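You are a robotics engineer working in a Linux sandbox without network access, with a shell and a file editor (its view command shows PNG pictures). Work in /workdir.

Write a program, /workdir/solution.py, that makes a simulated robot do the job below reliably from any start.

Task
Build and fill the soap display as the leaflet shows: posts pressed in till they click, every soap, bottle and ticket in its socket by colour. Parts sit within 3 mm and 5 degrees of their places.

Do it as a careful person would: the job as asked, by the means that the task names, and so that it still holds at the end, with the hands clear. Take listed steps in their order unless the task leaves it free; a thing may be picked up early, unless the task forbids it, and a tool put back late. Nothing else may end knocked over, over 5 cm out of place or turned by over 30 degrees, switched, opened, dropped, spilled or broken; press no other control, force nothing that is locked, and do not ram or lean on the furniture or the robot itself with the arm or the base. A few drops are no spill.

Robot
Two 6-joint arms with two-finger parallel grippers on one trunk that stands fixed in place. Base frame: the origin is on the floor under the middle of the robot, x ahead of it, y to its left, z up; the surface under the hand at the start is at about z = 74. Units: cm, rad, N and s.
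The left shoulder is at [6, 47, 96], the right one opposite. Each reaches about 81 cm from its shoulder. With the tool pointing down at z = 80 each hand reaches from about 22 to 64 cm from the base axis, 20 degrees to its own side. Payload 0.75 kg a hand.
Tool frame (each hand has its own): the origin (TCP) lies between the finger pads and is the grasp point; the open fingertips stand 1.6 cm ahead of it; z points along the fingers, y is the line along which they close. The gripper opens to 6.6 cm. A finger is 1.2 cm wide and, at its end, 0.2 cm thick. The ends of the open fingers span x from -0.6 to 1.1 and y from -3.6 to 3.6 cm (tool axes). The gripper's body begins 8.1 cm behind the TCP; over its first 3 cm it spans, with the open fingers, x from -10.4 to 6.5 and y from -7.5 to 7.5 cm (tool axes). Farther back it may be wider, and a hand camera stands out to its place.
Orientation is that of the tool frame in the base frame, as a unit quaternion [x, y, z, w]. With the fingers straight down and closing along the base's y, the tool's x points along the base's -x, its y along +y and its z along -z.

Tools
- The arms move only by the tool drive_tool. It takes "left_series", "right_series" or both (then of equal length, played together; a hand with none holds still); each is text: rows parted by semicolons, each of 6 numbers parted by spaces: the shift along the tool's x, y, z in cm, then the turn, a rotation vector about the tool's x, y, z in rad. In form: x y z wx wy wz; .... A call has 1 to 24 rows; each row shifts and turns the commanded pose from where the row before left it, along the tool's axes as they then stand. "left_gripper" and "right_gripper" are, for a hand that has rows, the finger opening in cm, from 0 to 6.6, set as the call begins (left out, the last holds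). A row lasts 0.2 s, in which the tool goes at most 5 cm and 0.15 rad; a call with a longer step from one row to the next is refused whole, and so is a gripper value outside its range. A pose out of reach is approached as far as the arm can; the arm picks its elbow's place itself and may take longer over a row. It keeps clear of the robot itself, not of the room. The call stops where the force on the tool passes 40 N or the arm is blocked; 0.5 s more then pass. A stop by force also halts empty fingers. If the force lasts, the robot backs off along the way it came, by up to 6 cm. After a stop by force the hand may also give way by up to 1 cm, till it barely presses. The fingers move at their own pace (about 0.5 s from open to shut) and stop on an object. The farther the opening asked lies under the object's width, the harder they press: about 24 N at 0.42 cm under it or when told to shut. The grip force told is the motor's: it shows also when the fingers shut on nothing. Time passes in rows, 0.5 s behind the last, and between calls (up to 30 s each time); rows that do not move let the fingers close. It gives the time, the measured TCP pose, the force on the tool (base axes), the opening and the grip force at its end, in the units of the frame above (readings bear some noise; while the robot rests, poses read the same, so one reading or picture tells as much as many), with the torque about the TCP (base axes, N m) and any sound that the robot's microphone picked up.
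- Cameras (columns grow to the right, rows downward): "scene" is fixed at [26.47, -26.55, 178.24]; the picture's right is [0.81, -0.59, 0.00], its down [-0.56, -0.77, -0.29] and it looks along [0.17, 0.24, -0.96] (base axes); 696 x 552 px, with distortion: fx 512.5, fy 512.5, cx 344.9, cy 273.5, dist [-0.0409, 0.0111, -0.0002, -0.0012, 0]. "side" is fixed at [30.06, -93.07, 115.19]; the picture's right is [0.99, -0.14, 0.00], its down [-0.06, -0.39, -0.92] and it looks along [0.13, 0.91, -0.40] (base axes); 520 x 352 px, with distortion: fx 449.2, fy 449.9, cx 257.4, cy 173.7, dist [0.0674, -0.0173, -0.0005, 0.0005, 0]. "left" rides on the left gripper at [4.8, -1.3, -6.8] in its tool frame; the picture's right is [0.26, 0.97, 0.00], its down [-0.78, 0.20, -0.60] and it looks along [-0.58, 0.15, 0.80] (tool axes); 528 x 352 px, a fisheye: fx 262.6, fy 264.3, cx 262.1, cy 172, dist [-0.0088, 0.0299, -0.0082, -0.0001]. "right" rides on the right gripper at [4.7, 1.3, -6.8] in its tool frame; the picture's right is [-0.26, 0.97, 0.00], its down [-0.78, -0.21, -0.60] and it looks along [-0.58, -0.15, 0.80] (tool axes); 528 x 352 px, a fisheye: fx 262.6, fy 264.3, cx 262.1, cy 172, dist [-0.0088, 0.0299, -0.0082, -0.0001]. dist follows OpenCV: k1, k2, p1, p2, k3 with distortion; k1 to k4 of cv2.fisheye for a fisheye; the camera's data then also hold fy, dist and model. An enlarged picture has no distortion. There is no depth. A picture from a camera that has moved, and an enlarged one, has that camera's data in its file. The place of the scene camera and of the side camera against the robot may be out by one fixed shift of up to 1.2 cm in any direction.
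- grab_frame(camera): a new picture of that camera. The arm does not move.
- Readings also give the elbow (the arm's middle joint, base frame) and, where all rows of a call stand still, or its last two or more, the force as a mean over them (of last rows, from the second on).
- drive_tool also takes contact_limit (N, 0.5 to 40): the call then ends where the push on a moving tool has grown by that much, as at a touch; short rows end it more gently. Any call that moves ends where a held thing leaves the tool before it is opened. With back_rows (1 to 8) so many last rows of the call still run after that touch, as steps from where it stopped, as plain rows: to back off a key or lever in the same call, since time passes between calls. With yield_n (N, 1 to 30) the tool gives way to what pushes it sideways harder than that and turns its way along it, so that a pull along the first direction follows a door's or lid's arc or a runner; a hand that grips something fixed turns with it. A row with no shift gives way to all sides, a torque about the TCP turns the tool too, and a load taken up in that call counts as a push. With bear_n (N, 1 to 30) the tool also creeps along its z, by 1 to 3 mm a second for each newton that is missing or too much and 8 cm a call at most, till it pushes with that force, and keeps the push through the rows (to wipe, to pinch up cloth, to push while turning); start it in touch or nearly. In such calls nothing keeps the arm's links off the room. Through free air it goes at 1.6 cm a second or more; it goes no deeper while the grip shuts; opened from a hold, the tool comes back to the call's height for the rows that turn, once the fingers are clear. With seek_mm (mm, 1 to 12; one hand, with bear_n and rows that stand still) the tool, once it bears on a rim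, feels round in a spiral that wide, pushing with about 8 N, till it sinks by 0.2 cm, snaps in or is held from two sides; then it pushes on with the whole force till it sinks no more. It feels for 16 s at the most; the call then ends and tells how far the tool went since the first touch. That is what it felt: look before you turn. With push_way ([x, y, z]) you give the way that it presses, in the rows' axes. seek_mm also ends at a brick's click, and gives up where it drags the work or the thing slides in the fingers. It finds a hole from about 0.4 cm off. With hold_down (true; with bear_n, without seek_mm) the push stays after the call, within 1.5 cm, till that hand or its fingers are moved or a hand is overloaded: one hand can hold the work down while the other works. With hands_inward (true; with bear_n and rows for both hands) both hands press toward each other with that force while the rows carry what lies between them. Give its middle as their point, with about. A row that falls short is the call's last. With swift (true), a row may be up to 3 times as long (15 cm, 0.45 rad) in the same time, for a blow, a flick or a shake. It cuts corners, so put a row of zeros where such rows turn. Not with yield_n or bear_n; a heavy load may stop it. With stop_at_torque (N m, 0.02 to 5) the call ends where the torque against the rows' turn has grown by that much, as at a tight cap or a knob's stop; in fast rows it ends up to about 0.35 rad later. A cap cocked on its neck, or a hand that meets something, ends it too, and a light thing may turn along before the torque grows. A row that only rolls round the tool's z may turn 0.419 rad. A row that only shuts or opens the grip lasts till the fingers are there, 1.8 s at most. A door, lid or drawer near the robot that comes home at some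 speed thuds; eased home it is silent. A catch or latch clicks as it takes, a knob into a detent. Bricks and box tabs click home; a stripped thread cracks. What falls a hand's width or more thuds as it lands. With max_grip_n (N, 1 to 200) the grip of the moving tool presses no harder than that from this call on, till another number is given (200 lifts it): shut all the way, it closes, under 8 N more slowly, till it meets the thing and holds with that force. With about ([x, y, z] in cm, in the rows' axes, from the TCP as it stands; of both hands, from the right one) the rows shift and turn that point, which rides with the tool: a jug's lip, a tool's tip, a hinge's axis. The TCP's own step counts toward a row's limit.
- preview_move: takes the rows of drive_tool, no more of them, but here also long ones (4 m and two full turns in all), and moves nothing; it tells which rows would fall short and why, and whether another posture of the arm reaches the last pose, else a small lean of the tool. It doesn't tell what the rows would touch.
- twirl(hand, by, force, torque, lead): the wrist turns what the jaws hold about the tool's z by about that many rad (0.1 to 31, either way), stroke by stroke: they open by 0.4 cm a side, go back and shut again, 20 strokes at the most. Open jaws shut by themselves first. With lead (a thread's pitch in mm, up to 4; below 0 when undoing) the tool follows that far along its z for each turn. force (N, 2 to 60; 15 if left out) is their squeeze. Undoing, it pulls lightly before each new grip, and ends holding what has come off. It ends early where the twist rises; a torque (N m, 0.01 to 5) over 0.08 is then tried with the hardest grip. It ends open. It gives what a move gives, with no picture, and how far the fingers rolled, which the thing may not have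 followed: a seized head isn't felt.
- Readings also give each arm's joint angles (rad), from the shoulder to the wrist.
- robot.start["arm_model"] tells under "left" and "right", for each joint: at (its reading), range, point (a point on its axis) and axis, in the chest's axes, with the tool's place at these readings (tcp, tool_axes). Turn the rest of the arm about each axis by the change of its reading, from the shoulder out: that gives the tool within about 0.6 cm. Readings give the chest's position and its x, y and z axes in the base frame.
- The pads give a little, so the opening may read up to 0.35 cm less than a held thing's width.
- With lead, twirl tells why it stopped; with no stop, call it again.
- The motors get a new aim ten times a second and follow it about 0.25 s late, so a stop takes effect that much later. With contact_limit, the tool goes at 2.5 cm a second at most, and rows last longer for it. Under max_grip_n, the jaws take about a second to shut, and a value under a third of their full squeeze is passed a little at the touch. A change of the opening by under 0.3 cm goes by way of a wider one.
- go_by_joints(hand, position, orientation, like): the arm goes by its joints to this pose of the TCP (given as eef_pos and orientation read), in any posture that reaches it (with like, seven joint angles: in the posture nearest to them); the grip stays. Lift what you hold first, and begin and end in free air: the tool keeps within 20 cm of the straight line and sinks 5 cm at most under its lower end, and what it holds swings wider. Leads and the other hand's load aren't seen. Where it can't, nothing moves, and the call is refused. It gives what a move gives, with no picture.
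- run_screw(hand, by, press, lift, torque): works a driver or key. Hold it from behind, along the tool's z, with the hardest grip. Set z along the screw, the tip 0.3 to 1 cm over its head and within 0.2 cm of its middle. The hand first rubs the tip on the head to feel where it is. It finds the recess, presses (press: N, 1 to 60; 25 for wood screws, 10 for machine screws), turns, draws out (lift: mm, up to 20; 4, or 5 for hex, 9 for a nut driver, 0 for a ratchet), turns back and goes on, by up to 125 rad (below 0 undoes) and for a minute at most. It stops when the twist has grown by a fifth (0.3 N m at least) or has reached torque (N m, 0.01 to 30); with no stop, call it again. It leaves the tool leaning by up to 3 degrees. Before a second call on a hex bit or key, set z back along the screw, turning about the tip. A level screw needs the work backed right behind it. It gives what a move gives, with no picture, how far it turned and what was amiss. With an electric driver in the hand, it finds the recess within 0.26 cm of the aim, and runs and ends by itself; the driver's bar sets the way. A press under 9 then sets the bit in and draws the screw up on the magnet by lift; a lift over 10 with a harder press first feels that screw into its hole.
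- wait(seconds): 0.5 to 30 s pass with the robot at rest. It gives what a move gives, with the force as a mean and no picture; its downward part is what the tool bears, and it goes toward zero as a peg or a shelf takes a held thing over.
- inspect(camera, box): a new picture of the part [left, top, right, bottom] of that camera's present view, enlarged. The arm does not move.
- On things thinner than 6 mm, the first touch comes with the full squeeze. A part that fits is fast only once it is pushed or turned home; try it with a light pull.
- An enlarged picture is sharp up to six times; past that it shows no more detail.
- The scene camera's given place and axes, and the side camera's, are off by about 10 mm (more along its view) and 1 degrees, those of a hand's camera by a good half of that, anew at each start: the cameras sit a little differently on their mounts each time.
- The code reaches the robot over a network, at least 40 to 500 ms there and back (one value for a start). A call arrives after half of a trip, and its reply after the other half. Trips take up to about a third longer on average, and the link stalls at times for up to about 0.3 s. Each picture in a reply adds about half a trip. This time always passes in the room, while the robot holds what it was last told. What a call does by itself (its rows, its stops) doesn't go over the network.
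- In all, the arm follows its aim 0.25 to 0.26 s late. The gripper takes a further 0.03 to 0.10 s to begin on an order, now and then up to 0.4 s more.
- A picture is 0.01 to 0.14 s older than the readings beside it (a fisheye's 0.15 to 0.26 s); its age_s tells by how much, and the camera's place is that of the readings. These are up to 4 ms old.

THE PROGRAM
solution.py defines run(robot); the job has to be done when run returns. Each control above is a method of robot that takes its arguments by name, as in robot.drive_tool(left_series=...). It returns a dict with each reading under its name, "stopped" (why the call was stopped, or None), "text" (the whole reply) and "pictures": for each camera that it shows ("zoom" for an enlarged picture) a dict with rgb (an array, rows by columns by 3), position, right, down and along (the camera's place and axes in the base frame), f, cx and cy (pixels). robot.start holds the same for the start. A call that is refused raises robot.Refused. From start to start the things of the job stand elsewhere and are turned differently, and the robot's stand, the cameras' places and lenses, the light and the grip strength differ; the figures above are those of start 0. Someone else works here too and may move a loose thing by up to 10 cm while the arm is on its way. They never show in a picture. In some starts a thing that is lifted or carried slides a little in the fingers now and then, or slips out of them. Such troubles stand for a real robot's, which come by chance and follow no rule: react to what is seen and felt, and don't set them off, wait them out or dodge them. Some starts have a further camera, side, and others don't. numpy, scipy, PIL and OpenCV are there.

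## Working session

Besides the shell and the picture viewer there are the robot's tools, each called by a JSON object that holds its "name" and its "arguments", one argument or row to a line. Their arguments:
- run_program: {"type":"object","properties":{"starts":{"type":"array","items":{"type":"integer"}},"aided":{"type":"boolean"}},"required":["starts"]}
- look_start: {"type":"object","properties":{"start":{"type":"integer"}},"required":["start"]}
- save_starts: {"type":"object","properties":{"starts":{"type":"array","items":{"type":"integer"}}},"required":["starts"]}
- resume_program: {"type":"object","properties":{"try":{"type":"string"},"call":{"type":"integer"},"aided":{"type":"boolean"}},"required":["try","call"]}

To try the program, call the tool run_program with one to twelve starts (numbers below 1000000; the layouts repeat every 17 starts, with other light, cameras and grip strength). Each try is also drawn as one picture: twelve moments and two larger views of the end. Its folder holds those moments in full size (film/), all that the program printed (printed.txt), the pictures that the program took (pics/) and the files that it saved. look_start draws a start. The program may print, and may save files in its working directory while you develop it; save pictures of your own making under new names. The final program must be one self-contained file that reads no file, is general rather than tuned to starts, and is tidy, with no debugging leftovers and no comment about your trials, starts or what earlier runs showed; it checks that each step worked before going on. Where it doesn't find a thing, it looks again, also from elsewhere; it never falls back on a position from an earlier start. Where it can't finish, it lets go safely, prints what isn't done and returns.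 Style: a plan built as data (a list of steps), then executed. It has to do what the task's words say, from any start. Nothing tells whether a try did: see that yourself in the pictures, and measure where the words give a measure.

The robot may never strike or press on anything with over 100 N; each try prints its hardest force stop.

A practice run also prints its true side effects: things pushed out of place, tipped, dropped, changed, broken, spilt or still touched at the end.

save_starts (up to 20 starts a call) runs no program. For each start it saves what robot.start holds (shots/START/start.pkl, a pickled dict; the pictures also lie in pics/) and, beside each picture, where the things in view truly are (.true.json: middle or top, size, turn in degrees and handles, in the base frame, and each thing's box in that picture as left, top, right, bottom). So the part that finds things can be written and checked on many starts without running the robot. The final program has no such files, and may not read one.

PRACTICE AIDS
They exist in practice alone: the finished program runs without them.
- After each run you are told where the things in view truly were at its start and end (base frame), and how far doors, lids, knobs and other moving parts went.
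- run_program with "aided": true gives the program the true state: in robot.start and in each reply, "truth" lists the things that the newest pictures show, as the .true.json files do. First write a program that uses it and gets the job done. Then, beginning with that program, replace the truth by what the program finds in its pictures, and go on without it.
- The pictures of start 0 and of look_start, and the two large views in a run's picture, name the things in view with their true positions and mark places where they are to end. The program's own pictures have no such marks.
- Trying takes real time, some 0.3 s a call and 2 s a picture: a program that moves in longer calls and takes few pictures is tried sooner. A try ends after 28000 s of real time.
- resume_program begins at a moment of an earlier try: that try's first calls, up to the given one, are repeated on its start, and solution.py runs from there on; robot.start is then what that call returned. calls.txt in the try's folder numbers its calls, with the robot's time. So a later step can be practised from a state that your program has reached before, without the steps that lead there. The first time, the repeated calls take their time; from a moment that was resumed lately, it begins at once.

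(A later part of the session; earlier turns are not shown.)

```bash
cd /workdir && wc -l src/*.py dev/*.py
```

```text
   144 src/a_geom.py
   113 src/b_kin.py
   123 src/c_parts.py
   269 src/d_vision.py
   106 src/e_survey.py
   153 src/f_arm.py
   157 src/g_plan.py
   142 src/h_bench.py
   304 src/i_planner.py
    94 src/j_work.py
    89 src/k_watch.py
   143 src/l_handle.py
    31 src/m_job.py
    19 dev/calib1.py
    25 dev/calib2.py
    11 dev/ed.py
    25 dev/exp1.py
    23 dev/exp_head.py
    26 dev/fric.py
     4 dev/full.py
    89 dev/lib.py
    49 dev/meas.py
    11 dev/pl.py
    33 dev/plan_test.py
    81 dev/rec.py
  2264 total
```

```bash
cd /workdir && cat src/a_*.py src/b_*.py src/c_*.py
```

```text
import contextlib
import copy
import itertools
import math
from collections import namedtuple

import cv2
import numpy as np
from scipy.optimize import least_squares
from scipy.sparse.csgraph import dijkstra
from scipy.spatial.transform import Rotation

cv2.setNumThreads(1)

# ---------------------------------------------------------------- geometry (cm, rad)

EX, EY, EZ = np.eye(3)
CORNERS = np.array(list(itertools.product((-1, 1), repeat=3)), float)


def unit(v):
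    v = np.asarray(v, float)
    return v / np.maximum(np.linalg.norm(v, axis=-1, keepdims=True), 1e-12)


def norm(v):
    return float(np.linalg.norm(v))


def rot(vector):
    return cv2.Rodrigues(np.asarray(vector, float))[0]


def rotvec(R):
    return Rotation.from_matrix(R).as_rotvec()


def about(axis, angles):
    """Rotations about the axis number 0, 1 or 2."""
    i, j = (axis + 1) % 3, (axis + 2) % 3
    R = np.zeros((*np.shape(angles), 3, 3))
    R[..., axis, axis] = 1
    R[..., i, i] = R[..., j, j] = np.cos(angles)
    R[..., j, i] = np.sin(angles)
    R[..., i, j] = -R[..., j, i]
    return R


def about_y(angles):
    return about(1, angles)


def about_z(angles):
    return about(2, angles)


def pose(p=(0, 0, 0), R=np.eye(3)):
    T = np.zeros((*np.broadcast_shapes(np.shape(p)[:-1], np.shape(R)[:-2]), 4, 4))
    T[..., :3, :3], T[..., :3, 3], T[..., 3, 3] = R, p, 1
    return T


def inv(T):
    return np.linalg.inv(T)


def apply(T, points):
    return np.asarray(points, float) @ T[:3, :3].T + T[:3, 3]


def shifted(T, by):
    return pose(T[..., :3, 3] + by, T[..., :3, :3])


def turned(T, vector, centre):
    """T turned by a rotation vector about a point, both in the outer frame."""
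    R = rot(vector)
    return pose(centre + R @ (T[:3, 3] - centre), R @ T[:3, :3])


def nudged(T, step):
    """T shifted by step[:3] and turned about its own origin by step[3:], in outer axes."""
    return pose(T[:3, 3] + step[:3], rot(step[3:]) @ T[:3, :3])


def gap(A, B):
    """The step that nudges A to B."""
    turn = rotvec(B[..., :3, :3] @ np.swapaxes(A[..., :3, :3], -1, -2))
    return np.concatenate([B[..., :3, 3] - A[..., :3, 3], turn], -1)


def squared_up(R):
    """R tilted till the one of its axes that is nearest to the vertical is vertical."""
    up = R[:, np.abs(R[2]).argmax()]
    axis = np.cross(up * np.sign(up[2]), EZ)
    return rot(unit(axis) * math.asin(norm(axis))) @ R


def wrap(angle, period=2 * math.pi):
    return (angle + period / 2) % period - period / 2


def heading(v):
    return math.atan2(v[1], v[0])


def excess(value, free, unit_cost):
    """A cost that is nothing up to `free` and grows squarely from there, through 1 at `unit_cost`."""
    return np.maximum((value - free) / (unit_cost - free), 0) ** 2


def box(x, y, z):
    """The pose and half sizes of the box that spans three ranges."""
    low, high = np.array([x, y, z], float).T
    return pose((low + high) / 2), np.abs(high - low) / 2


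def stacked(boxes):
    return np.array([T for T, _ in boxes]), np.array([half for _, half in boxes])


def clearance(poses, halves, obstacles, cap=3.0):
    """For each row of box poses, a lower bound of the distance to the nearest of the stacked obstacles."""
    A, a = poses.reshape(-1, 4, 4), np.broadcast_to(halves, (*poses.shape[:-2], 3)).reshape(-1, 3)
    B, b = obstacles
    span_a, span_b = (np.einsum("nij,nj->ni", np.abs(T[:, :3, :3]), half) for T, half in ((A, a), (B, b)))
    near = np.ones((len(A), len(B)), bool)
    for k in range(3):
        near &= np.abs(A[:, k, 3, None] - B[:, k, 3]) < span_a[:, k, None] + span_b[:, k] + cap
    least = np.full(len(A), float(cap))
    pairs = np.argwhere(near)
    for start in range(0, len(pairs), 20000):
        i, j = pairs[start:start + 20000].T
        for crossed in (False, True):
            P, Q = A[i, :3, :3], B[j, :3, :3]
            axes = np.concatenate([P, Q], 2).transpose(0, 2, 1)
            if crossed:
                across = np.cross(axes[:, :3, None], axes[:, None, 3:]).reshape(-1, 9, 3)
                axes = np.concatenate([axes, unit(across + 1e-7 * EZ)], 1)
            apart = (np.abs(axes @ (B[j, :3, 3:] - A[i, :3, 3:])) - np.abs(axes @ P) @ a[i, :, None]
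                     - np.abs(axes @ Q) @ b[j, :, None]).max((1, 2))
            i, j, apart = i[apart < cap], j[apart < cap], apart[apart < cap]
        np.minimum.at(least, i, apart)
    return least.reshape(poses.shape[:-2]).min(-1)


# ---------------------------------------------------------------- arm kinematics

JOINTS = [0, 1, 3, 4, 5, 6]  # the third of the seven readings is a locked joint


class Chain:
    """Waist, shoulder, elbow and a roll-pitch-roll wrist, sized from the robot's own arm model."""

    def __init__(self, model, chest):
        points = np.array(model["point"], float)[JOINTS]
        at = np.array(model["at"], float)[JOINTS]
        self.limits = np.array(model["range"], float)[JOINTS]
        mirror = float(np.sign(model["axis"][0][2]))
        self.signs = np.array([mirror, 1, 1, mirror, 1, mirror])
        self.zero = np.zeros(6)
        self.root = chest @ pose(points[1])
        upper = about_z(-mirror * at[0]) @ (points[2] - points[1])
        self.upper = norm(upper)
        self.crook = math.atan2(upper[0], upper[2]) - at[1]
        self.fore = norm(points[4] - points[2])
        self.hand = norm(np.array(model["tcp"]) - points[4])

    def with_errors(self, errors):
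        """The same chain with six offsets to its joint readings and six to its mounting."""
        chain = copy.copy(self)
        chain.zero, chain.root = errors[:6], nudged(self.root, errors[6:12])
        return chain

    def frames(self, q):
        """The poses of the upper arm at the shoulder, the forearm at the elbow, and the tool."""
        q = np.moveaxis((q + self.zero) * self.signs, -1, 0)
        waist, shoulder = self.root[:3, :3] @ about_z(q[0]), self.root[:3, 3]
        upper = waist @ about_y(q[1] + self.crook)
        fore = waist @ about_y(q[1] + q[2]) @ about_z(q[3])
        tool = fore @ about_y(q[4]) @ about_z(q[5])
        elbow = shoulder + self.upper * upper[..., 2]
        tcp = elbow + self.fore * fore[..., 2] + self.hand * tool[..., 2]
        return pose(shoulder, upper), pose(elbow, fore), pose(tcp, tool)

    def forward(self, q):
        return self.frames(q)[2]

    def axes(self, q):
        """The tool pose, a point on each joint's axis, and the axes."""
        upper, fore, tool = self.frames(q)
        points = np.array([upper[:3, 3]] * 2 + [fore[:3, 3]] + [apply(tool, -self.hand * EZ)] * 3)
        axes = np.array([self.root[:3, 2], upper[:3, 1], upper[:3, 1], fore[:3, 2], fore[:3, 1], tool[:3, 2]])
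        return tool, points, axes * self.signs[:, None]

    def jacobian(self, q):
        tool, points, axes = self.axes(q)
        return np.vstack([np.cross(axes, tool[:3, 3] - points).T, axes.T])

    def weight(self, q):
        """The torque (N m) that the arm's own weight puts on each joint."""
        tool, points, axes = self.axes(q)
        masses = ((0.9, points[2], 2), (0.5, points[3], 3), (0.8, apply(tool, (-1, 0, -10)), 6))
        return sum(0.0981 * mass * np.sum(np.cross(EZ, centre - points) * axes, 1) * (np.arange(6) < joints)
                   for mass, centre, joints in masses)

    def postures(self, T):
        """Both joint sets, wrist flipped and not, for each tool pose; the arm is straight where it falls short."""
        T = inv(self.root) @ T
        x, y, z = np.moveaxis(T[..., :3, 3] - self.hand * T[..., :3, 2], -1, 0)
        cosine = (x * x + y * y + z * z - self.upper ** 2 - self.fore ** 2) / (2 * self.upper * self.fore)
        waist, bend = np.arctan2(y, x), np.arccos(np.clip(cosine, -1, 1))
        lean = np.arctan2(np.hypot(x, y), z) - np.arctan2(self.fore * np.sin(bend), self.upper + self.fore * np.cos(bend))
        W = about_y(-lean - bend) @ about_z(-waist) @ T[..., :3, :3]
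        pitch = np.arccos(np.clip(W[..., 2, 2], -1, 1))
        first, last = np.arctan2(W[..., 1, 2], W[..., 0, 2]), np.arctan2(W[..., 2, 1], -W[..., 2, 0])
        both = [np.stack([waist, lean - self.crook, bend + self.crook, wrap(first + flip), sign * pitch, wrap(last + flip)], -1)
                for flip, sign in ((0, 1), (math.pi, -1))]
        return np.stack(both, -2) * self.signs - self.zero

    def nearest(self, T, q):
        return min(self.postures(T), key=lambda other: norm(other - q))

    def room(self, q):
        """How far the joints are from their limits and the elbow from straight."""
        room = np.minimum(q - self.limits[:, 0], self.limits[:, 1] - q).min(-1)
        return np.minimum(room, q[..., 2] - self.crook - 0.25)

    def strain(self, q):
        """The cost of working in a posture: stretched out, near a limit, or with a straight wrist."""
        room, pitch = self.room(q), np.minimum(np.abs(q[..., 4]), np.abs(q[..., 4] + self.zero[4]))
        cost = excess(q[..., 2] - self.crook, 1.3, 0.6) + excess(room, 0.4, 0.18) + excess(pitch, 0.7, 0.35)
        return np.where((room > 0.1) & (pitch > 0.2), cost, np.inf)


def finger_boxes(opening):
    """The fingers as flights of steps: x range, inner and outer face, z range."""
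    steps = (((-0.7, 1.1), 0.0, 0.5, (0.8, 1.6)), ((-1.0, 1.1), 0.0, 0.75, (0.1, 0.8)), ((-1.3, 1.1), 0.0, 1.05, (-0.6, 0.1)),
             ((-1.7, 1.3), 0.1, 1.6, (-1.5, -0.6)), ((-2.5, 1.8), 0.2, 2.5, (-3.2, -1.5)), ((-3.3, 2.3), 0.3, 2.8, (-8.1, -3.2)))
    return [box(x, (side * (opening / 2 + inner), side * (opening / 2 + outer)), z)
            for x, inner, outer, z in steps for side in (-1, 1)]


def finger_hulls(opening):
    """Two boxes round both fingers together."""
    return [box((-1.7, 1.3), (-opening / 2 - 1.6, opening / 2 + 1.6), (-1.5, 1.6)),
            box((-3.3, 2.3), (-opening / 2 - 2.8, opening / 2 + 2.8), (-8.1, -1.5))]


PALM_BOXES = [box((-4.4, 2.8), (-7.7, 7.7), (-11.6, -7.9)), box((-3.6, 3.3), (-3.1, 3.1), (-23.0, -11.6)),
              box((-12.2, -3.6), (-2.7, 2.7), (-15.0, -9.2))]
CAMERA_BOX = box((2.8, 6.8), (-2.9, 2.9), (-11.0, -6.3))
FOREARM_BOX, UPPER_ARM_BOX = box((-3.5, 3.5), (-4.2, 4.2), (-3, 30)), box((-4, 6), (-5, 5), (0, 33))


def hand_boxes(opening):
    return finger_boxes(opening) + PALM_BOXES + [CAMERA_BOX]


# ---------------------------------------------------------------- the kit

TABLE = 74.0


class Shape:
    """A rigid part: solid blocks, and points along its edges with the two faces that meet there."""

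    def __init__(self, spacing):
        self.spacing = spacing
        self.blocks = []
        self.drums = []
        self.hulls = []
        self.edges = np.zeros((0, 10))

    def edge(self, a, b, face, other, rim=False):
        count = max(3, int(norm(b - a) / self.spacing))
        points = a + np.outer((np.arange(count) + 0.8) / (count + 0.6), b - a)
        self.edges = np.vstack([self.edges, np.c_[points, np.tile([*face, *other, rim], (count, 1))]])

    def block(self, middle, size, joined=()):
        """A box; `joined` lists its faces (axis, sign) that lie against another block."""
        middle, half = np.array(middle, float), np.array(size) / 2
        self.blocks.append((middle, half))
        self.hulls.append((middle + CORNERS * half, None))
        E = np.eye(3)
        for k, s, t in itertools.product(range(3), (-1, 1), (-1, 1)):
            i, j = (k + 1) % 3, (k + 2) % 3
            if (i, s) not in joined and (j, t) not in joined:
                centre = middle + (s * E[i] + t * E[j]) * half
                self.edge(centre - E[k] * half, centre + E[k] * half, s * E[i], t * E[j])
        return self

    def erase(self, middle, size):
        """Drop the edge points where two blocks meet flush."""
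        self.edges = self.edges[np.any(np.abs(self.edges[:, :3] - middle) > np.array(size) / 2, axis=1)]

    def pocket(self, middle, size):
        half = np.array([*size, 0]) / 2
        for out, along in ((EX, EY), (-EX, EY), (EY, EX), (-EY, EX)):
            self.edge(middle + (out - along) * half, middle + (out + along) * half, EZ, -out, rim=True)

    def ring(self, middle, radius, face, rim):
        for a in np.linspace(0, 2 * math.pi, 24, endpoint=False):
            out = about_z(a)[:, 0]
            self.edges = np.vstack([self.edges, [*(middle + radius * out), *face, *(-out if rim else out), rim]])

    def drum(self, low, high, radius, paint=None):
        self.drums.append((low, high, radius, paint))
        self.blocks.append((EZ * (low + high) / 2, np.array([0.9 * radius, 0.9 * radius, (high - low) / 2])))
        circle = radius * np.array([about_z(a)[:, 0] for a in np.arange(12) * math.pi / 6])
        self.hulls.append((np.vstack([circle + low * EZ, circle + high * EZ]), paint))
        return self


# The base's frame lies in its top face, x to the right and y to the back; parts have theirs in their foot.
SUPPORT_SLOTS = [(-12.3, 2.6), (12.3, 2.6)]
POST_HOLES = [(-8.0, 6.6), (8.0, 6.6)]
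COLUMNS = [-11.2, -5.6, 0.0, 5.6, 11.2]
SOAP_ROW, TICKET_ROW = -2.9, -6.7
BOTTLE_WELLS = [-8.1, -2.7, 2.7, 8.1]


def kit():
    base = Shape(0.8).block((0, 0, -1.1), (29.0, 16.4, 2.2))
    for (sx, sy), (px, py) in zip(SUPPORT_SLOTS, POST_HOLES):
        base.pocket((sx, sy, 0), (1.28, 3.28))
        base.pocket((px, py, 0), (1.28, 1.06))
    for x in COLUMNS:
        base.pocket((x, SOAP_ROW, 0), (4.16, 2.76))
        base.pocket((x, TICKET_ROW, 0), (3.4, 0.6))
    shelf = Shape(0.7).block((0, 0, 0.9), (28.4, 5.2, 1.8))
    for x, _ in SUPPORT_SLOTS:
        shelf.pocket((x, 0, 1.8), (1.32, 3.32))
    for x in BOTTLE_WELLS:
        shelf.ring((x, 0, 1.8), 1.68, EZ, rim=True)
    support = Shape(0.3).block((0, 0, 2.75), (1.2, 5.2, 5.5))
    support.block((0, 0, -0.55), (1.2, 3.2, 1.1), joined=[(2, 1)]).block((0, 0, 6.05), (1.2, 3.2, 1.1), joined=[(2, -1)])
    support.erase((0, 0, 2.75), (2.0, 3.2, 5.6))
    post = Shape(0.4).block((0, 0, 9.65), (1.6, 1.4, 19.3)).block((0, 0, -0.6), (1.2, 1.0, 1.2), joined=[(2, 1)])
    post.erase((0, 0, 19.3), (2.0, 2.0, 0.1))
    for y in (-0.525, 0.525):
        post.block((0, y, 20.4), (1.6, 0.35, 2.2), joined=[(2, -1)])
    bottle = Shape(0.3).drum(0, 6.6, 1.6).drum(7.6, 9.2, 1.05, "teal")
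    for height, radius, face in ((0.08, 1.55, -EZ), (7.6, 1.05, -EZ), (9.2, 1.05, EZ)):
        bottle.ring(height * EZ, radius, face, rim=False)
    leaflet = Shape(1.5).block((0, 0.1, 14.85), (42.0, 0.2, 29.7))
    return {"base": base, "shelf": shelf, "support": support, "post": post, "bottle": bottle, "leaflet": leaflet,
            "header": Shape(0.6).block((0, 0, 3.5), (22.0, 0.6, 7.0)),
            "soap": Shape(0.35).block((0, 0, 3.3), (4.0, 2.6, 6.6)),
            "ticket": Shape(0.2).block((0, 0, 1.7), (3.3, 0.5, 3.4)),
            "rack": Shape(0.8).block((0, 0, 0.7), (18.4, 5.2, 1.4)),
            "stand": Shape(0.8).block((0, 0, 1.0), (12.0, 3.2, 2.0))}


SHAPES = kit()


class Thing:
    def __init__(self, kind, paint, T=None):
        self.kind, self.paint, self.T = kind, paint, T
        self.shape = SHAPES[kind]
        self.paints = [own or paint for _, own in self.shape.hulls]

    def __repr__(self):
        return f"{self.paint} {self.kind}"

    def boxes(self, T=None):
        T = self.T if T is None else T
        return [(T @ pose(middle), half) for middle, half in self.shape.blocks]

    def corners(self, T=None):
        return np.vstack([apply(frame, CORNERS * half) for frame, half in self.boxes(T)])

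    def middle(self):
        return apply(self.T, self.shape.blocks[0][0])

    def resting(self, R, xy, level=TABLE):
        """The pose in which it lies, turned by R, with its middle over xy."""
        lowest = min((points @ R[2]).min() for points, _ in self.shape.hulls)
        return pose([*(xy[:2] - R[:2] @ self.shape.blocks[0][0]), level - lowest], R)
```

```bash
cd /workdir && cat src/d_*.py src/e_*.py
```

```text
# ---------------------------------------------------------------- pictures

# hue and its tolerance (degrees), least and most saturation, all measured against the grey table
PAINTS = {"wood": (33, 16, 0.22, 0.92), "orange": (36, 8, 0.76, 3.0), "yellow": (53, 9, 0.62, 3.0),
          "green": (115, 28, 0.2, 1.0), "teal": (182, 14, 0.3, 3.0), "blue": (210, 14, 0.33, 3.0),
          "purple": (274, 25, 0.22, 1.2), "pink": (-12, 22, 0.2, 0.9)}
OPPONENT = np.array([[2, -1, -1] / np.sqrt(6), [0, 1, -1] / np.sqrt(2), [1 / 3] * 3], np.float32)


def ramp(x, middle, width):
    return np.clip((x - middle) / width + 0.5, 0, 1)


def likeness(colours, paint, slack=1.0):
    """How much colours (relative to the table's) look like a paint, from 0 to 1; more slack allows for shade."""
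    a, b, light = np.moveaxis(np.log(colours) @ OPPONENT.T, -1, 0)
    saturation = np.hypot(a, b)
    if paint == "white":
        return ramp(saturation, 0.24, -0.1) * ramp(light, -0.75 * slack, 0.3)
    if paint == "dark":
        return ramp(saturation, 0.26, -0.1) * ramp(light, -0.45, -0.2)
    if paint == "black":
        return ramp(saturation, 0.26, -0.1) * ramp(light, -1.15, -0.3)
    hue, tolerance, least, most = PAINTS[paint]
    off = np.abs(wrap(np.degrees(np.arctan2(b, a)) - hue, 360))
    return ramp(off, tolerance * slack, -7) * ramp(saturation, least / slack ** 0.6, 0.12) * ramp(saturation, most, -0.15)


def commonest_grey(pixels):
    pixels = pixels.reshape(-1, 3) + 4.0
    saturation = np.linalg.norm(np.log(pixels) @ OPPONENT[:2].T, axis=1)
    pixels = pixels[saturation <= max(0.3, np.percentile(saturation, 10))]
    return np.median(pixels[pixels.sum(1) >= np.median(pixels.sum(1))], axis=0)


class View:
    """A picture with its camera, whose pose T is refined as things are recognised in it."""

    def __init__(self, picture, grey=None):
        self.rgb = np.asarray(picture["rgb"])
        axes = np.c_[picture["right"], picture["down"], picture["along"]]
        self.T = pose(picture["position"], Rotation.from_matrix(axes).as_matrix())
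        self.f = np.array([picture["f"], picture.get("fy", picture["f"])], float)
        self.centre = np.array([picture["cx"], picture["cy"]], float)
        self.k = np.array(picture.get("dist", np.zeros(5)), float)
        self.fisheye = picture.get("model") == "fisheye"
        self.size = np.array(self.rgb.shape[1::-1])
        self.grey = commonest_grey(cv2.blur(self.rgb, (5, 5))[::4, ::4]) if grey is None else grey
        self.colours = (cv2.GaussianBlur(self.rgb.astype(np.float32), (0, 0), 0.7) + 4) / np.float32(self.grey)
        self.hidden_by = []

    def distort(self, xy):
        k, r2 = self.k, np.sum(xy * xy, -1, keepdims=True)
        if self.fisheye:
            r = np.sqrt(r2) + 1e-9
            t = np.arctan(r)
            return xy / r * t * np.polyval([*k[3::-1], 1], t * t)
        r2 = np.minimum(r2, 2.0)
        return xy * np.polyval([k[4], k[1], k[0], 1], r2) + 2 * xy * (xy @ k[[3, 2]])[..., None] + r2 * k[[3, 2]]

    def project(self, points):
        local = (np.asarray(points, float) - self.T[:3, 3]) @ self.T[:3, :3]
        return self.distort(local[..., :2] / np.maximum(local[..., 2:], 1e-3)) * self.f + self.centre

    def rays(self, pixels):
        wanted = (np.asarray(pixels, float) - self.centre) / self.f
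        xy = wanted.copy()
        for _ in range(20):
            xy += wanted - self.distort(xy)
        return unit(np.concatenate([xy, np.ones_like(xy[..., :1])], -1)) @ self.T[:3, :3].T

    def on_level(self, pixels, z):
        rays = self.rays(pixels)
        return self.T[:3, 3] + rays * (z - self.T[2, 3]) / rays[..., 2:]

    def shows(self, pixels, margin=3):
        return np.all((pixels > margin) & (pixels < self.size - 1 - margin), axis=-1)

    def frame_round(self, points, shape):
        """The box, a sixth of `shape` at least, to enlarge for a closer look at some points."""
        pixels = self.project(points)
        half = np.ones(2) * shape / 2 * np.clip(((np.ptp(pixels, axis=0) + 16) / shape).max(), 1 / 6, 1)
        middle = np.clip((pixels.max(0) + pixels.min(0)) / 2, half, self.size - half)
        return [int(v) for v in np.r_[middle - half, middle + half]]

    def sample(self, pixels, image=None):
        image = self.colours if image is None else image
        return cv2.remap(image, pixels.astype(np.float32), None, cv2.INTER_LINEAR, borderMode=cv2.BORDER_REPLICATE)


def blocked(eye, points, boxes):
    """Which points are hidden from the eye by any of the boxes."""
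    hit = np.zeros(len(points), bool)
    for T, half in boxes:
        start = (eye - T[:3, 3]) @ T[:3, :3]
        way = (points - eye) @ T[:3, :3] + 1e-9
        a, b = (-half - start) / way, (half - start) / way
        enter, leave = np.minimum(a, b).max(1), np.maximum(a, b).min(1)
        hit |= (enter < leave) & (enter < 1) & (enter > 0)
    return hit


OUTLINE, CREASE, RIM = 0, 1, 2


class Contour:
    """The points of a thing's edges that a view should show, and the picture's evidence across them."""

    def __init__(self, view, thing, boxes):
        self.view, self.thing = view, thing
        eye = apply(inv(thing.T), view.T[:3, 3])
        E = thing.shape.edges
        points, one, two = E[:, :3], E[:, 3:6], E[:, 6:9]
        sight = unit(eye - points)
        first, second = np.sum(sight * one, 1), np.sum(sight * two, 1)
        rim = E[:, 9] > 0
        keep = np.where(rim, first > 0.15, np.maximum(first, second) > 0.08)
        inward = np.where((rim | (first > second))[:, None], -two, -one)
        sort = np.where(rim, RIM, np.where(np.minimum(first, second) > 0.02, CREASE, OUTLINE))
        rows = [np.c_[points, np.cross(one, two), inward, sort][keep]]
        for (low, high, radius, _), side in itertools.product(thing.shape.drums, (-1, 1)):
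            out = about_z(heading(eye) + side * math.acos(min(1, radius / norm(eye[:2]))))[:, 0]
            for z in np.arange(low + 0.3, high - 0.2, thing.shape.spacing):
                rows.append([[*(radius * out + z * EZ), *EZ, *-out, OUTLINE]])
        rows = np.vstack(rows)
        world = apply(thing.T, rows[:, :3])
        pixels = view.project(world)
        along = view.project(apply(thing.T, rows[:, :3] + 0.01 * rows[:, 3:6])) - pixels
        inside = view.project(apply(thing.T, rows[:, :3] + 0.01 * rows[:, 6:9])) - pixels
        normals = unit(along[:, ::-1] * [1, -1])
        normals *= -np.sign(np.sum(normals * inside, 1, keepdims=True) + 1e-12)
        keep = view.shows(pixels) & ((world - view.T[:3, 3]) @ view.T[:3, 2] > 1)
        keep[keep] = ~blocked(view.T[:3, 3], world[keep], boxes)
        self.points, self.pixels, self.normals = rows[keep, :3], pixels[keep], normals[keep]
        self.sort, self.paints = rows[keep, 9], np.full(len(self.points), thing.paint, object)
        for low, _, _, paint in thing.shape.drums[1:]:
            self.paints[self.points[:, 2] >= low] = paint

    def scan(self, reach):
        """Score each offset along each normal as the place of the edge."""
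        self.reach = reach = int(reach)
        offsets = np.arange(-reach - 3, reach + 4)
        line = self.pixels[:, None] + offsets[:, None] * self.normals[:, None]
        side = 1.5 * (self.normals[:, ::-1] * [1, -1])[:, None]
        colours = sum(self.view.sample(line + k * side) for k in (-1, 0, 1)) / 3
        step = colours[:, 4:-2] - colours[:, 2:-4]
        self.slope = np.linalg.norm(step, axis=2)
        contrast = self.slope / (np.linalg.norm(colours[:, 3:-3], axis=2) + 0.25)
        own, shaded = np.zeros((2, *colours.shape[:2]), np.float32)
        for paint in set(self.paints):
            rows = self.paints == paint
            own[rows], shaded[rows] = likeness(colours[rows], paint), likeness(colours[rows], paint, 1.7)
        either = np.maximum(own, 0.7 * shaded)
        inner, outer = np.maximum(either[:, :-6], either[:, 1:-5]), np.minimum(own[:, 6:], own[:, 5:-1])
        sort = self.sort[:, None]
        distinct = np.where(np.isin(self.paints, ("white", "wood")), 0.4, 0.9)[:, None]
        weight = np.where(sort == OUTLINE, 1 - distinct * outer, np.where(sort == CREASE, 0.6 * outer, step.sum(2) < 0))
        finger = np.where(sort == RIM, 0, 0.7 * likeness(colours[:, 6:], "black"))
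        strength = np.clip(contrast - 0.012, 0, None)
        self.score = strength / (strength + 0.06) * inner * weight * (1 - finger)
        return self

    def pick(self, count=3):
        """Keep the best few edge candidates of each point, to a fraction of a pixel."""
        before, at, after = self.slope[:, :-2], self.slope[:, 1:-1], self.slope[:, 2:]
        score = np.where((at > before) & (at >= after), self.score[:, 1:-1], 0)
        place = np.arange(1 - self.reach, self.reach) + np.clip(
            0.5 * (after - before) / np.maximum(2 * at - before - after, 1e-6), -0.5, 0.5)
        best = np.argsort(-score, axis=1)[:, :count]
        self.offsets, self.weights = np.take_along_axis(place, best, 1), np.take_along_axis(score, best, 1)
        return self

    def moved(self):
        """The points' present places, their offsets from where they were scanned, and its gradient."""
        world = apply(self.thing.T, self.points)
        nearby = world + np.vstack([np.zeros(3), 0.01 * np.eye(3)])[:, None]
        offsets = np.sum((self.view.project(nearby) - self.pixels) * self.normals, -1)
        return world, offsets[0], (offsets[1:] - offsets[0]).T / 0.01

    def match(self, offset, blur):
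        """Each point's miss to its likeliest candidate, and the belief in that match."""
        miss = self.offsets - offset[:, None]
        belief = self.weights ** 2 * np.exp(-0.5 * (miss / blur) ** 2)
        total = belief.sum(1)
        return (belief * miss).sum(1) / (total + 1e-9), total / (total + 0.04)


def contours(views, things, around):
    found = []
    for thing in things:
        boxes = [(T, half * (0.72, 0.72, 0.97) if other is thing and thing.shape.drums else half - 0.03)
                 for other in around for T, half in other.boxes()]
        found += [Contour(view, thing, boxes + view.hidden_by) for view in views]
    return [c for c in found if len(c.points) > 2]


def spread(shift, turn, frame=np.eye(4), origin=None):
    """The covariance of a pose at `origin` that may shift and turn by so much along and about a frame's axes."""
    R, lever = frame[:3, :3], np.zeros(3) if origin is None else origin - frame[:3, 3]
    M = np.block([[R, np.cross(R.T, lever).T], [np.zeros((3, 3)), R]])
    return M * np.r_[np.broadcast_to(shift, 3), np.broadcast_to(turn, 3)] ** 2 @ M.T


def twist_rows(world, gradient, origin):
    return np.c_[gradient, np.cross(world - origin, gradient)]


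def search(body, covariance, found):
    """Move a view or thing to the pose within its uncertainty that lays most contour on edges."""
    if not found:
        return
    sign = -1 if isinstance(body, View) else 1
    root = np.linalg.cholesky(covariance)
    J = np.vstack([sign * twist_rows(*c.moved()[::2], body.T[:3, 3]) for c in found]) @ root
    reach = int(np.clip(3 * np.percentile(np.linalg.norm(J, axis=1), 80), 6, 90))
    every = 1 + len(J) // 350
    score = np.vstack([c.scan(reach).score for c in found]).astype(np.float32)[::every]
    J = J[::every]
    random, rows = np.random.default_rng(0), np.arange(len(J))
    tries, width = np.zeros((1, 6)), 1.2
    for count in (2500, 1000, 800, 600):
        blur = max(1, int(reach * width / 14))
        soft = cv2.blur(cv2.dilate(score, np.ones((1, 2 * blur - 1))), (2 * blur + 1, 1))
        soft[:, [0, -1]] = 0
        tries = np.vstack([tries, tries[random.integers(len(tries), size=count)] + width * random.normal(size=(count, 6))])
        columns = np.clip(tries @ J.T + reach + 0.5, 0, 2 * reach).astype(int)
        merit = soft[rows, columns].mean(1) - 0.002 * np.sum(tries ** 2, 1)
        tries, width = tries[np.argsort(-merit)[:12]], width * 0.4
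    body.T = nudged(body.T, root @ tries[0])


class Fit:
    """Adjusts views and things, each within its covariance, till the things' edges lie on the pictures'."""

    def __init__(self, views, things, free, around, priors=None, reaches=(8, 4)):
        self.slots = {body: slice(6 * i, 6 * i + 6) for i, body in enumerate(free)}
        priors = {body: (priors or {}).get(body, body.T) for body in free}
        stiffness = {body: np.linalg.inv(covariance) for body, covariance in free.items()}
        for reach in reaches:
            self.contours = [c.scan(reach).pick() for c in contours(views, things, around)]
            for blur in np.geomspace(reach / 2.5, max(0.7, reach / 7), 4):
                H, pull = np.zeros((6 * len(free),) * 2), np.zeros(6 * len(free))
                for body, slot in self.slots.items():
                    H[slot, slot], pull[slot] = stiffness[body], stiffness[body] @ gap(body.T, priors[body])
                for c in self.contours:
                    world, offset, gradient = c.moved()
                    c.miss, c.belief = c.match(offset, blur)
                    J = np.zeros((len(world), len(pull)))
                    for body, sign in ((c.view, -1), (c.thing, 1)):
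                        if body in free:
                            J[:, self.slots[body]] = sign * twist_rows(world, gradient, body.T[:3, 3])
                    weighted = J.T * c.belief / (blur ** 2 + 0.02 ** 2 * np.sum(gradient ** 2, 1))
                    H += weighted @ J
                    pull += weighted @ c.miss
                self.covariance = np.linalg.inv(H)
                step = self.covariance @ pull
                for body, slot in self.slots.items():
                    body.T = nudged(body.T, step[slot])

    def support(self, *bodies):
        """The share and the number of the contour points of these things or views that found an edge."""
        beliefs = [c.belief for c in self.contours if all(b is c.thing or b is c.view for b in bodies)]
        found = np.concatenate(beliefs + [np.zeros(1)]) > 0.4
        return found.mean(), int(found.sum())

    def doubt(self, body):
        return self.covariance[self.slots[body], self.slots[body]]


# ---------------------------------------------------------------- finding things from above

UPRIGHT, ON_FACE, ON_SIDE, UPTURNED = np.eye(3), rot(EX * math.pi / 2), rot(EY * math.pi / 2), rot(EX * math.pi)


def paint_on(image, view, thing, T, value=None, offset=0, shrink=1):
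    """Draw a thing's silhouette; without a value, each of its hulls gets its own number."""
    hulls = [apply(T, points) for points, _ in thing.shape.hulls]
    for i in np.argsort([-norm(hull.mean(0) - view.T[:3, 3]) for hull in hulls]):
        pixels = (view.project(hulls[i]) + 0.5) / shrink - 0.5 - offset
        cv2.fillConvexPoly(image, cv2.convexHull(np.int32(8 * pixels)), int(i + 1) if value is None else value, shift=3)


def disc(radius):
    return cv2.getStructuringElement(cv2.MORPH_ELLIPSE, (2 * int(radius) + 1,) * 2)


class Overview(View):
    """The fixed camera's pictures joined into one that looks straight down from the same place."""

    SCALE = 9  # pixels to a cm of table
    FAR_LEFT, EXTENT = np.array([115.0, 80.0]), (150, 104)

    def __init__(self, views):
        eye = views[0].T[:3, 3]
        f, centre = self.SCALE * (eye[2] - TABLE), self.SCALE * (self.FAR_LEFT - eye[:2])
        columns, rows = np.meshgrid(*(np.arange(self.SCALE * n) / self.SCALE for n in self.EXTENT))
        self.x, self.y = np.float32(self.FAR_LEFT[0] - rows), np.float32(self.FAR_LEFT[1] - columns)
        points = np.dstack([self.x, self.y, np.full(rows.shape, TABLE)])[1::3, 1::3]
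        rgb = np.zeros((*rows.shape, 3), np.uint8)
        for view in views:
            pixels = cv2.resize(view.project(points), None, fx=3, fy=3)
            seen = view.shows(pixels, 1)
            rgb[seen] = view.sample(pixels, view.rgb)[seen]
        self.seen = rgb.any(2)
        middle = (np.abs(self.x - 50) < 20) & (np.abs(self.y) < 35) & self.seen
        super().__init__({"rgb": rgb, "position": eye, "right": -EY, "down": -EX, "along": -EZ,
                          "f": f, "cx": centre[1], "cy": centre[0]}, commonest_grey(rgb[middle][::7]))
        self.maps = {}

    def evidence(self, paint):
        if paint not in self.maps:
            self.maps[paint] = np.float32(likeness(self.colours, paint))
            if paint == "white":
                self.maps[paint] *= ramp(np.log(self.colours[..., 0]), 0.17, 0.3)
        return self.maps[paint]

    def covered(self, things, by=0.2):
        mask = np.zeros(self.seen.shape, np.uint8)
        for thing in things:
            paint_on(mask, self, thing, thing.T, 1)
        return cv2.dilate(mask, disc(by * self.SCALE)) > 0

    def clutter(self, where):
        """Boxes round whatever else stands in a part of the picture."""
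        a, b, light = np.moveaxis(np.log(self.colours) @ OPPONENT.T, -1, 0)
        odd = np.uint8(where & ((np.hypot(a, b) > 0.25) | (light < -0.55) | (light > 0.25)))
        odd = cv2.morphologyEx(cv2.morphologyEx(odd, cv2.MORPH_CLOSE, disc(4)), cv2.MORPH_OPEN, disc(9))
        boxes = []
        for outline in cv2.findContours(odd, cv2.RETR_EXTERNAL, cv2.CHAIN_APPROX_SIMPLE)[0]:
            middle, size, turn = cv2.minAreaRect(np.float32(self.on_level(outline[:, 0], TABLE + 1)[:, :2]))
            boxes.append((pose([*middle, TABLE + 2.5], about_z(math.radians(turn))), np.array([*size, 5]) / 2))
        return boxes

    def match(self, thing, rests, where, count=3):
        """The best poses (score, T) of a thing's silhouette on its paint, given its ways (R, level) to rest."""
        paints = thing.paints
        size = np.sort(2 * thing.shape.blocks[0][1])
        shrink = 6 if size[1] > 20 else 3 if size[2] > 10 and size[1] > 3 else 2 if size[2] > 4 else 1
        maps = {paint: cv2.resize(self.evidence(paint) * where, None, fx=1 / shrink, fy=1 / shrink,
                                  interpolation=cv2.INTER_AREA) for paint in set(paints)}
        blobs = cv2.morphologyEx(np.uint8(self.evidence(paints[-1]) * where > 0.5), cv2.MORPH_CLOSE, disc(3))
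        stats = cv2.connectedComponentsWithStats(blobs)[2][1:]
        area = stats[:, 4] / self.SCALE ** 2
        stats = stats[(area > min(0.3 * size[0], 0.06 * size[1]) * size[2]) & (area < 7 * size[1] * size[2])]
        found = []
        for left, top, width, height, _ in stats[np.argsort(-stats[:, 4])[:10]]:
            centre = np.array([left + width / 2, top + height / 2])
            for R, level in rests:
                xy = self.on_level(centre, level + np.abs(R[2]) @ thing.shape.blocks[0][1])
                round_one = thing.shape.drums and R[2, 2] > 0.9
                poses = [thing.resting(about_z(yaw) @ R, xy, level)
                         for yaw in np.arange(0, 0.01 if round_one else 2 * math.pi, 1.1 / min(size[2], 25))]
                found.append(max((self.slide(thing, T, paints, maps, shrink, np.array([width, height]) / 2 + 40)
                                  for T in poses), key=lambda f: f[0]))
        return sorted(found, key=lambda f: -f[0])[:count]

    def slide(self, thing, T, paints, maps, shrink, reach):
        pixels = self.project(apply(T, np.vstack([points for points, _ in thing.shape.hulls]))) / shrink
        corner = np.floor(pixels.min(0)) - 5
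        labels = np.zeros(np.int32(pixels.max(0) + 7 - corner)[::-1], np.uint8)
        paint_on(labels, self, thing, T, None, corner, shrink)
        reach = np.int32(reach / shrink)
        score = 0
        for paint, image in maps.items():
            inside = np.float32(np.isin(labels, [i + 1 for i, p in enumerate(paints) if p == paint]))
            around = cv2.dilate(inside, disc(4)) - inside
            window = cv2.warpAffine(image, np.c_[np.eye(2), reach - corner], tuple(labels.shape[::-1] + 2 * reach),
                                    flags=cv2.INTER_NEAREST)
            share = 1 if len(maps) == 1 else 0.3 if paint == thing.paint else 0.7
            score += share * cv2.matchTemplate(window, inside / (inside.sum() + 1) - around / (around.sum() + 1), cv2.TM_CCORR)
        _, best, _, place = cv2.minMaxLoc(score)
        middle = apply(T, thing.shape.blocks[0][0])
        return best, shifted(T, self.on_level(self.project(middle) + shrink * (place - reach), middle[2]) - middle)
```

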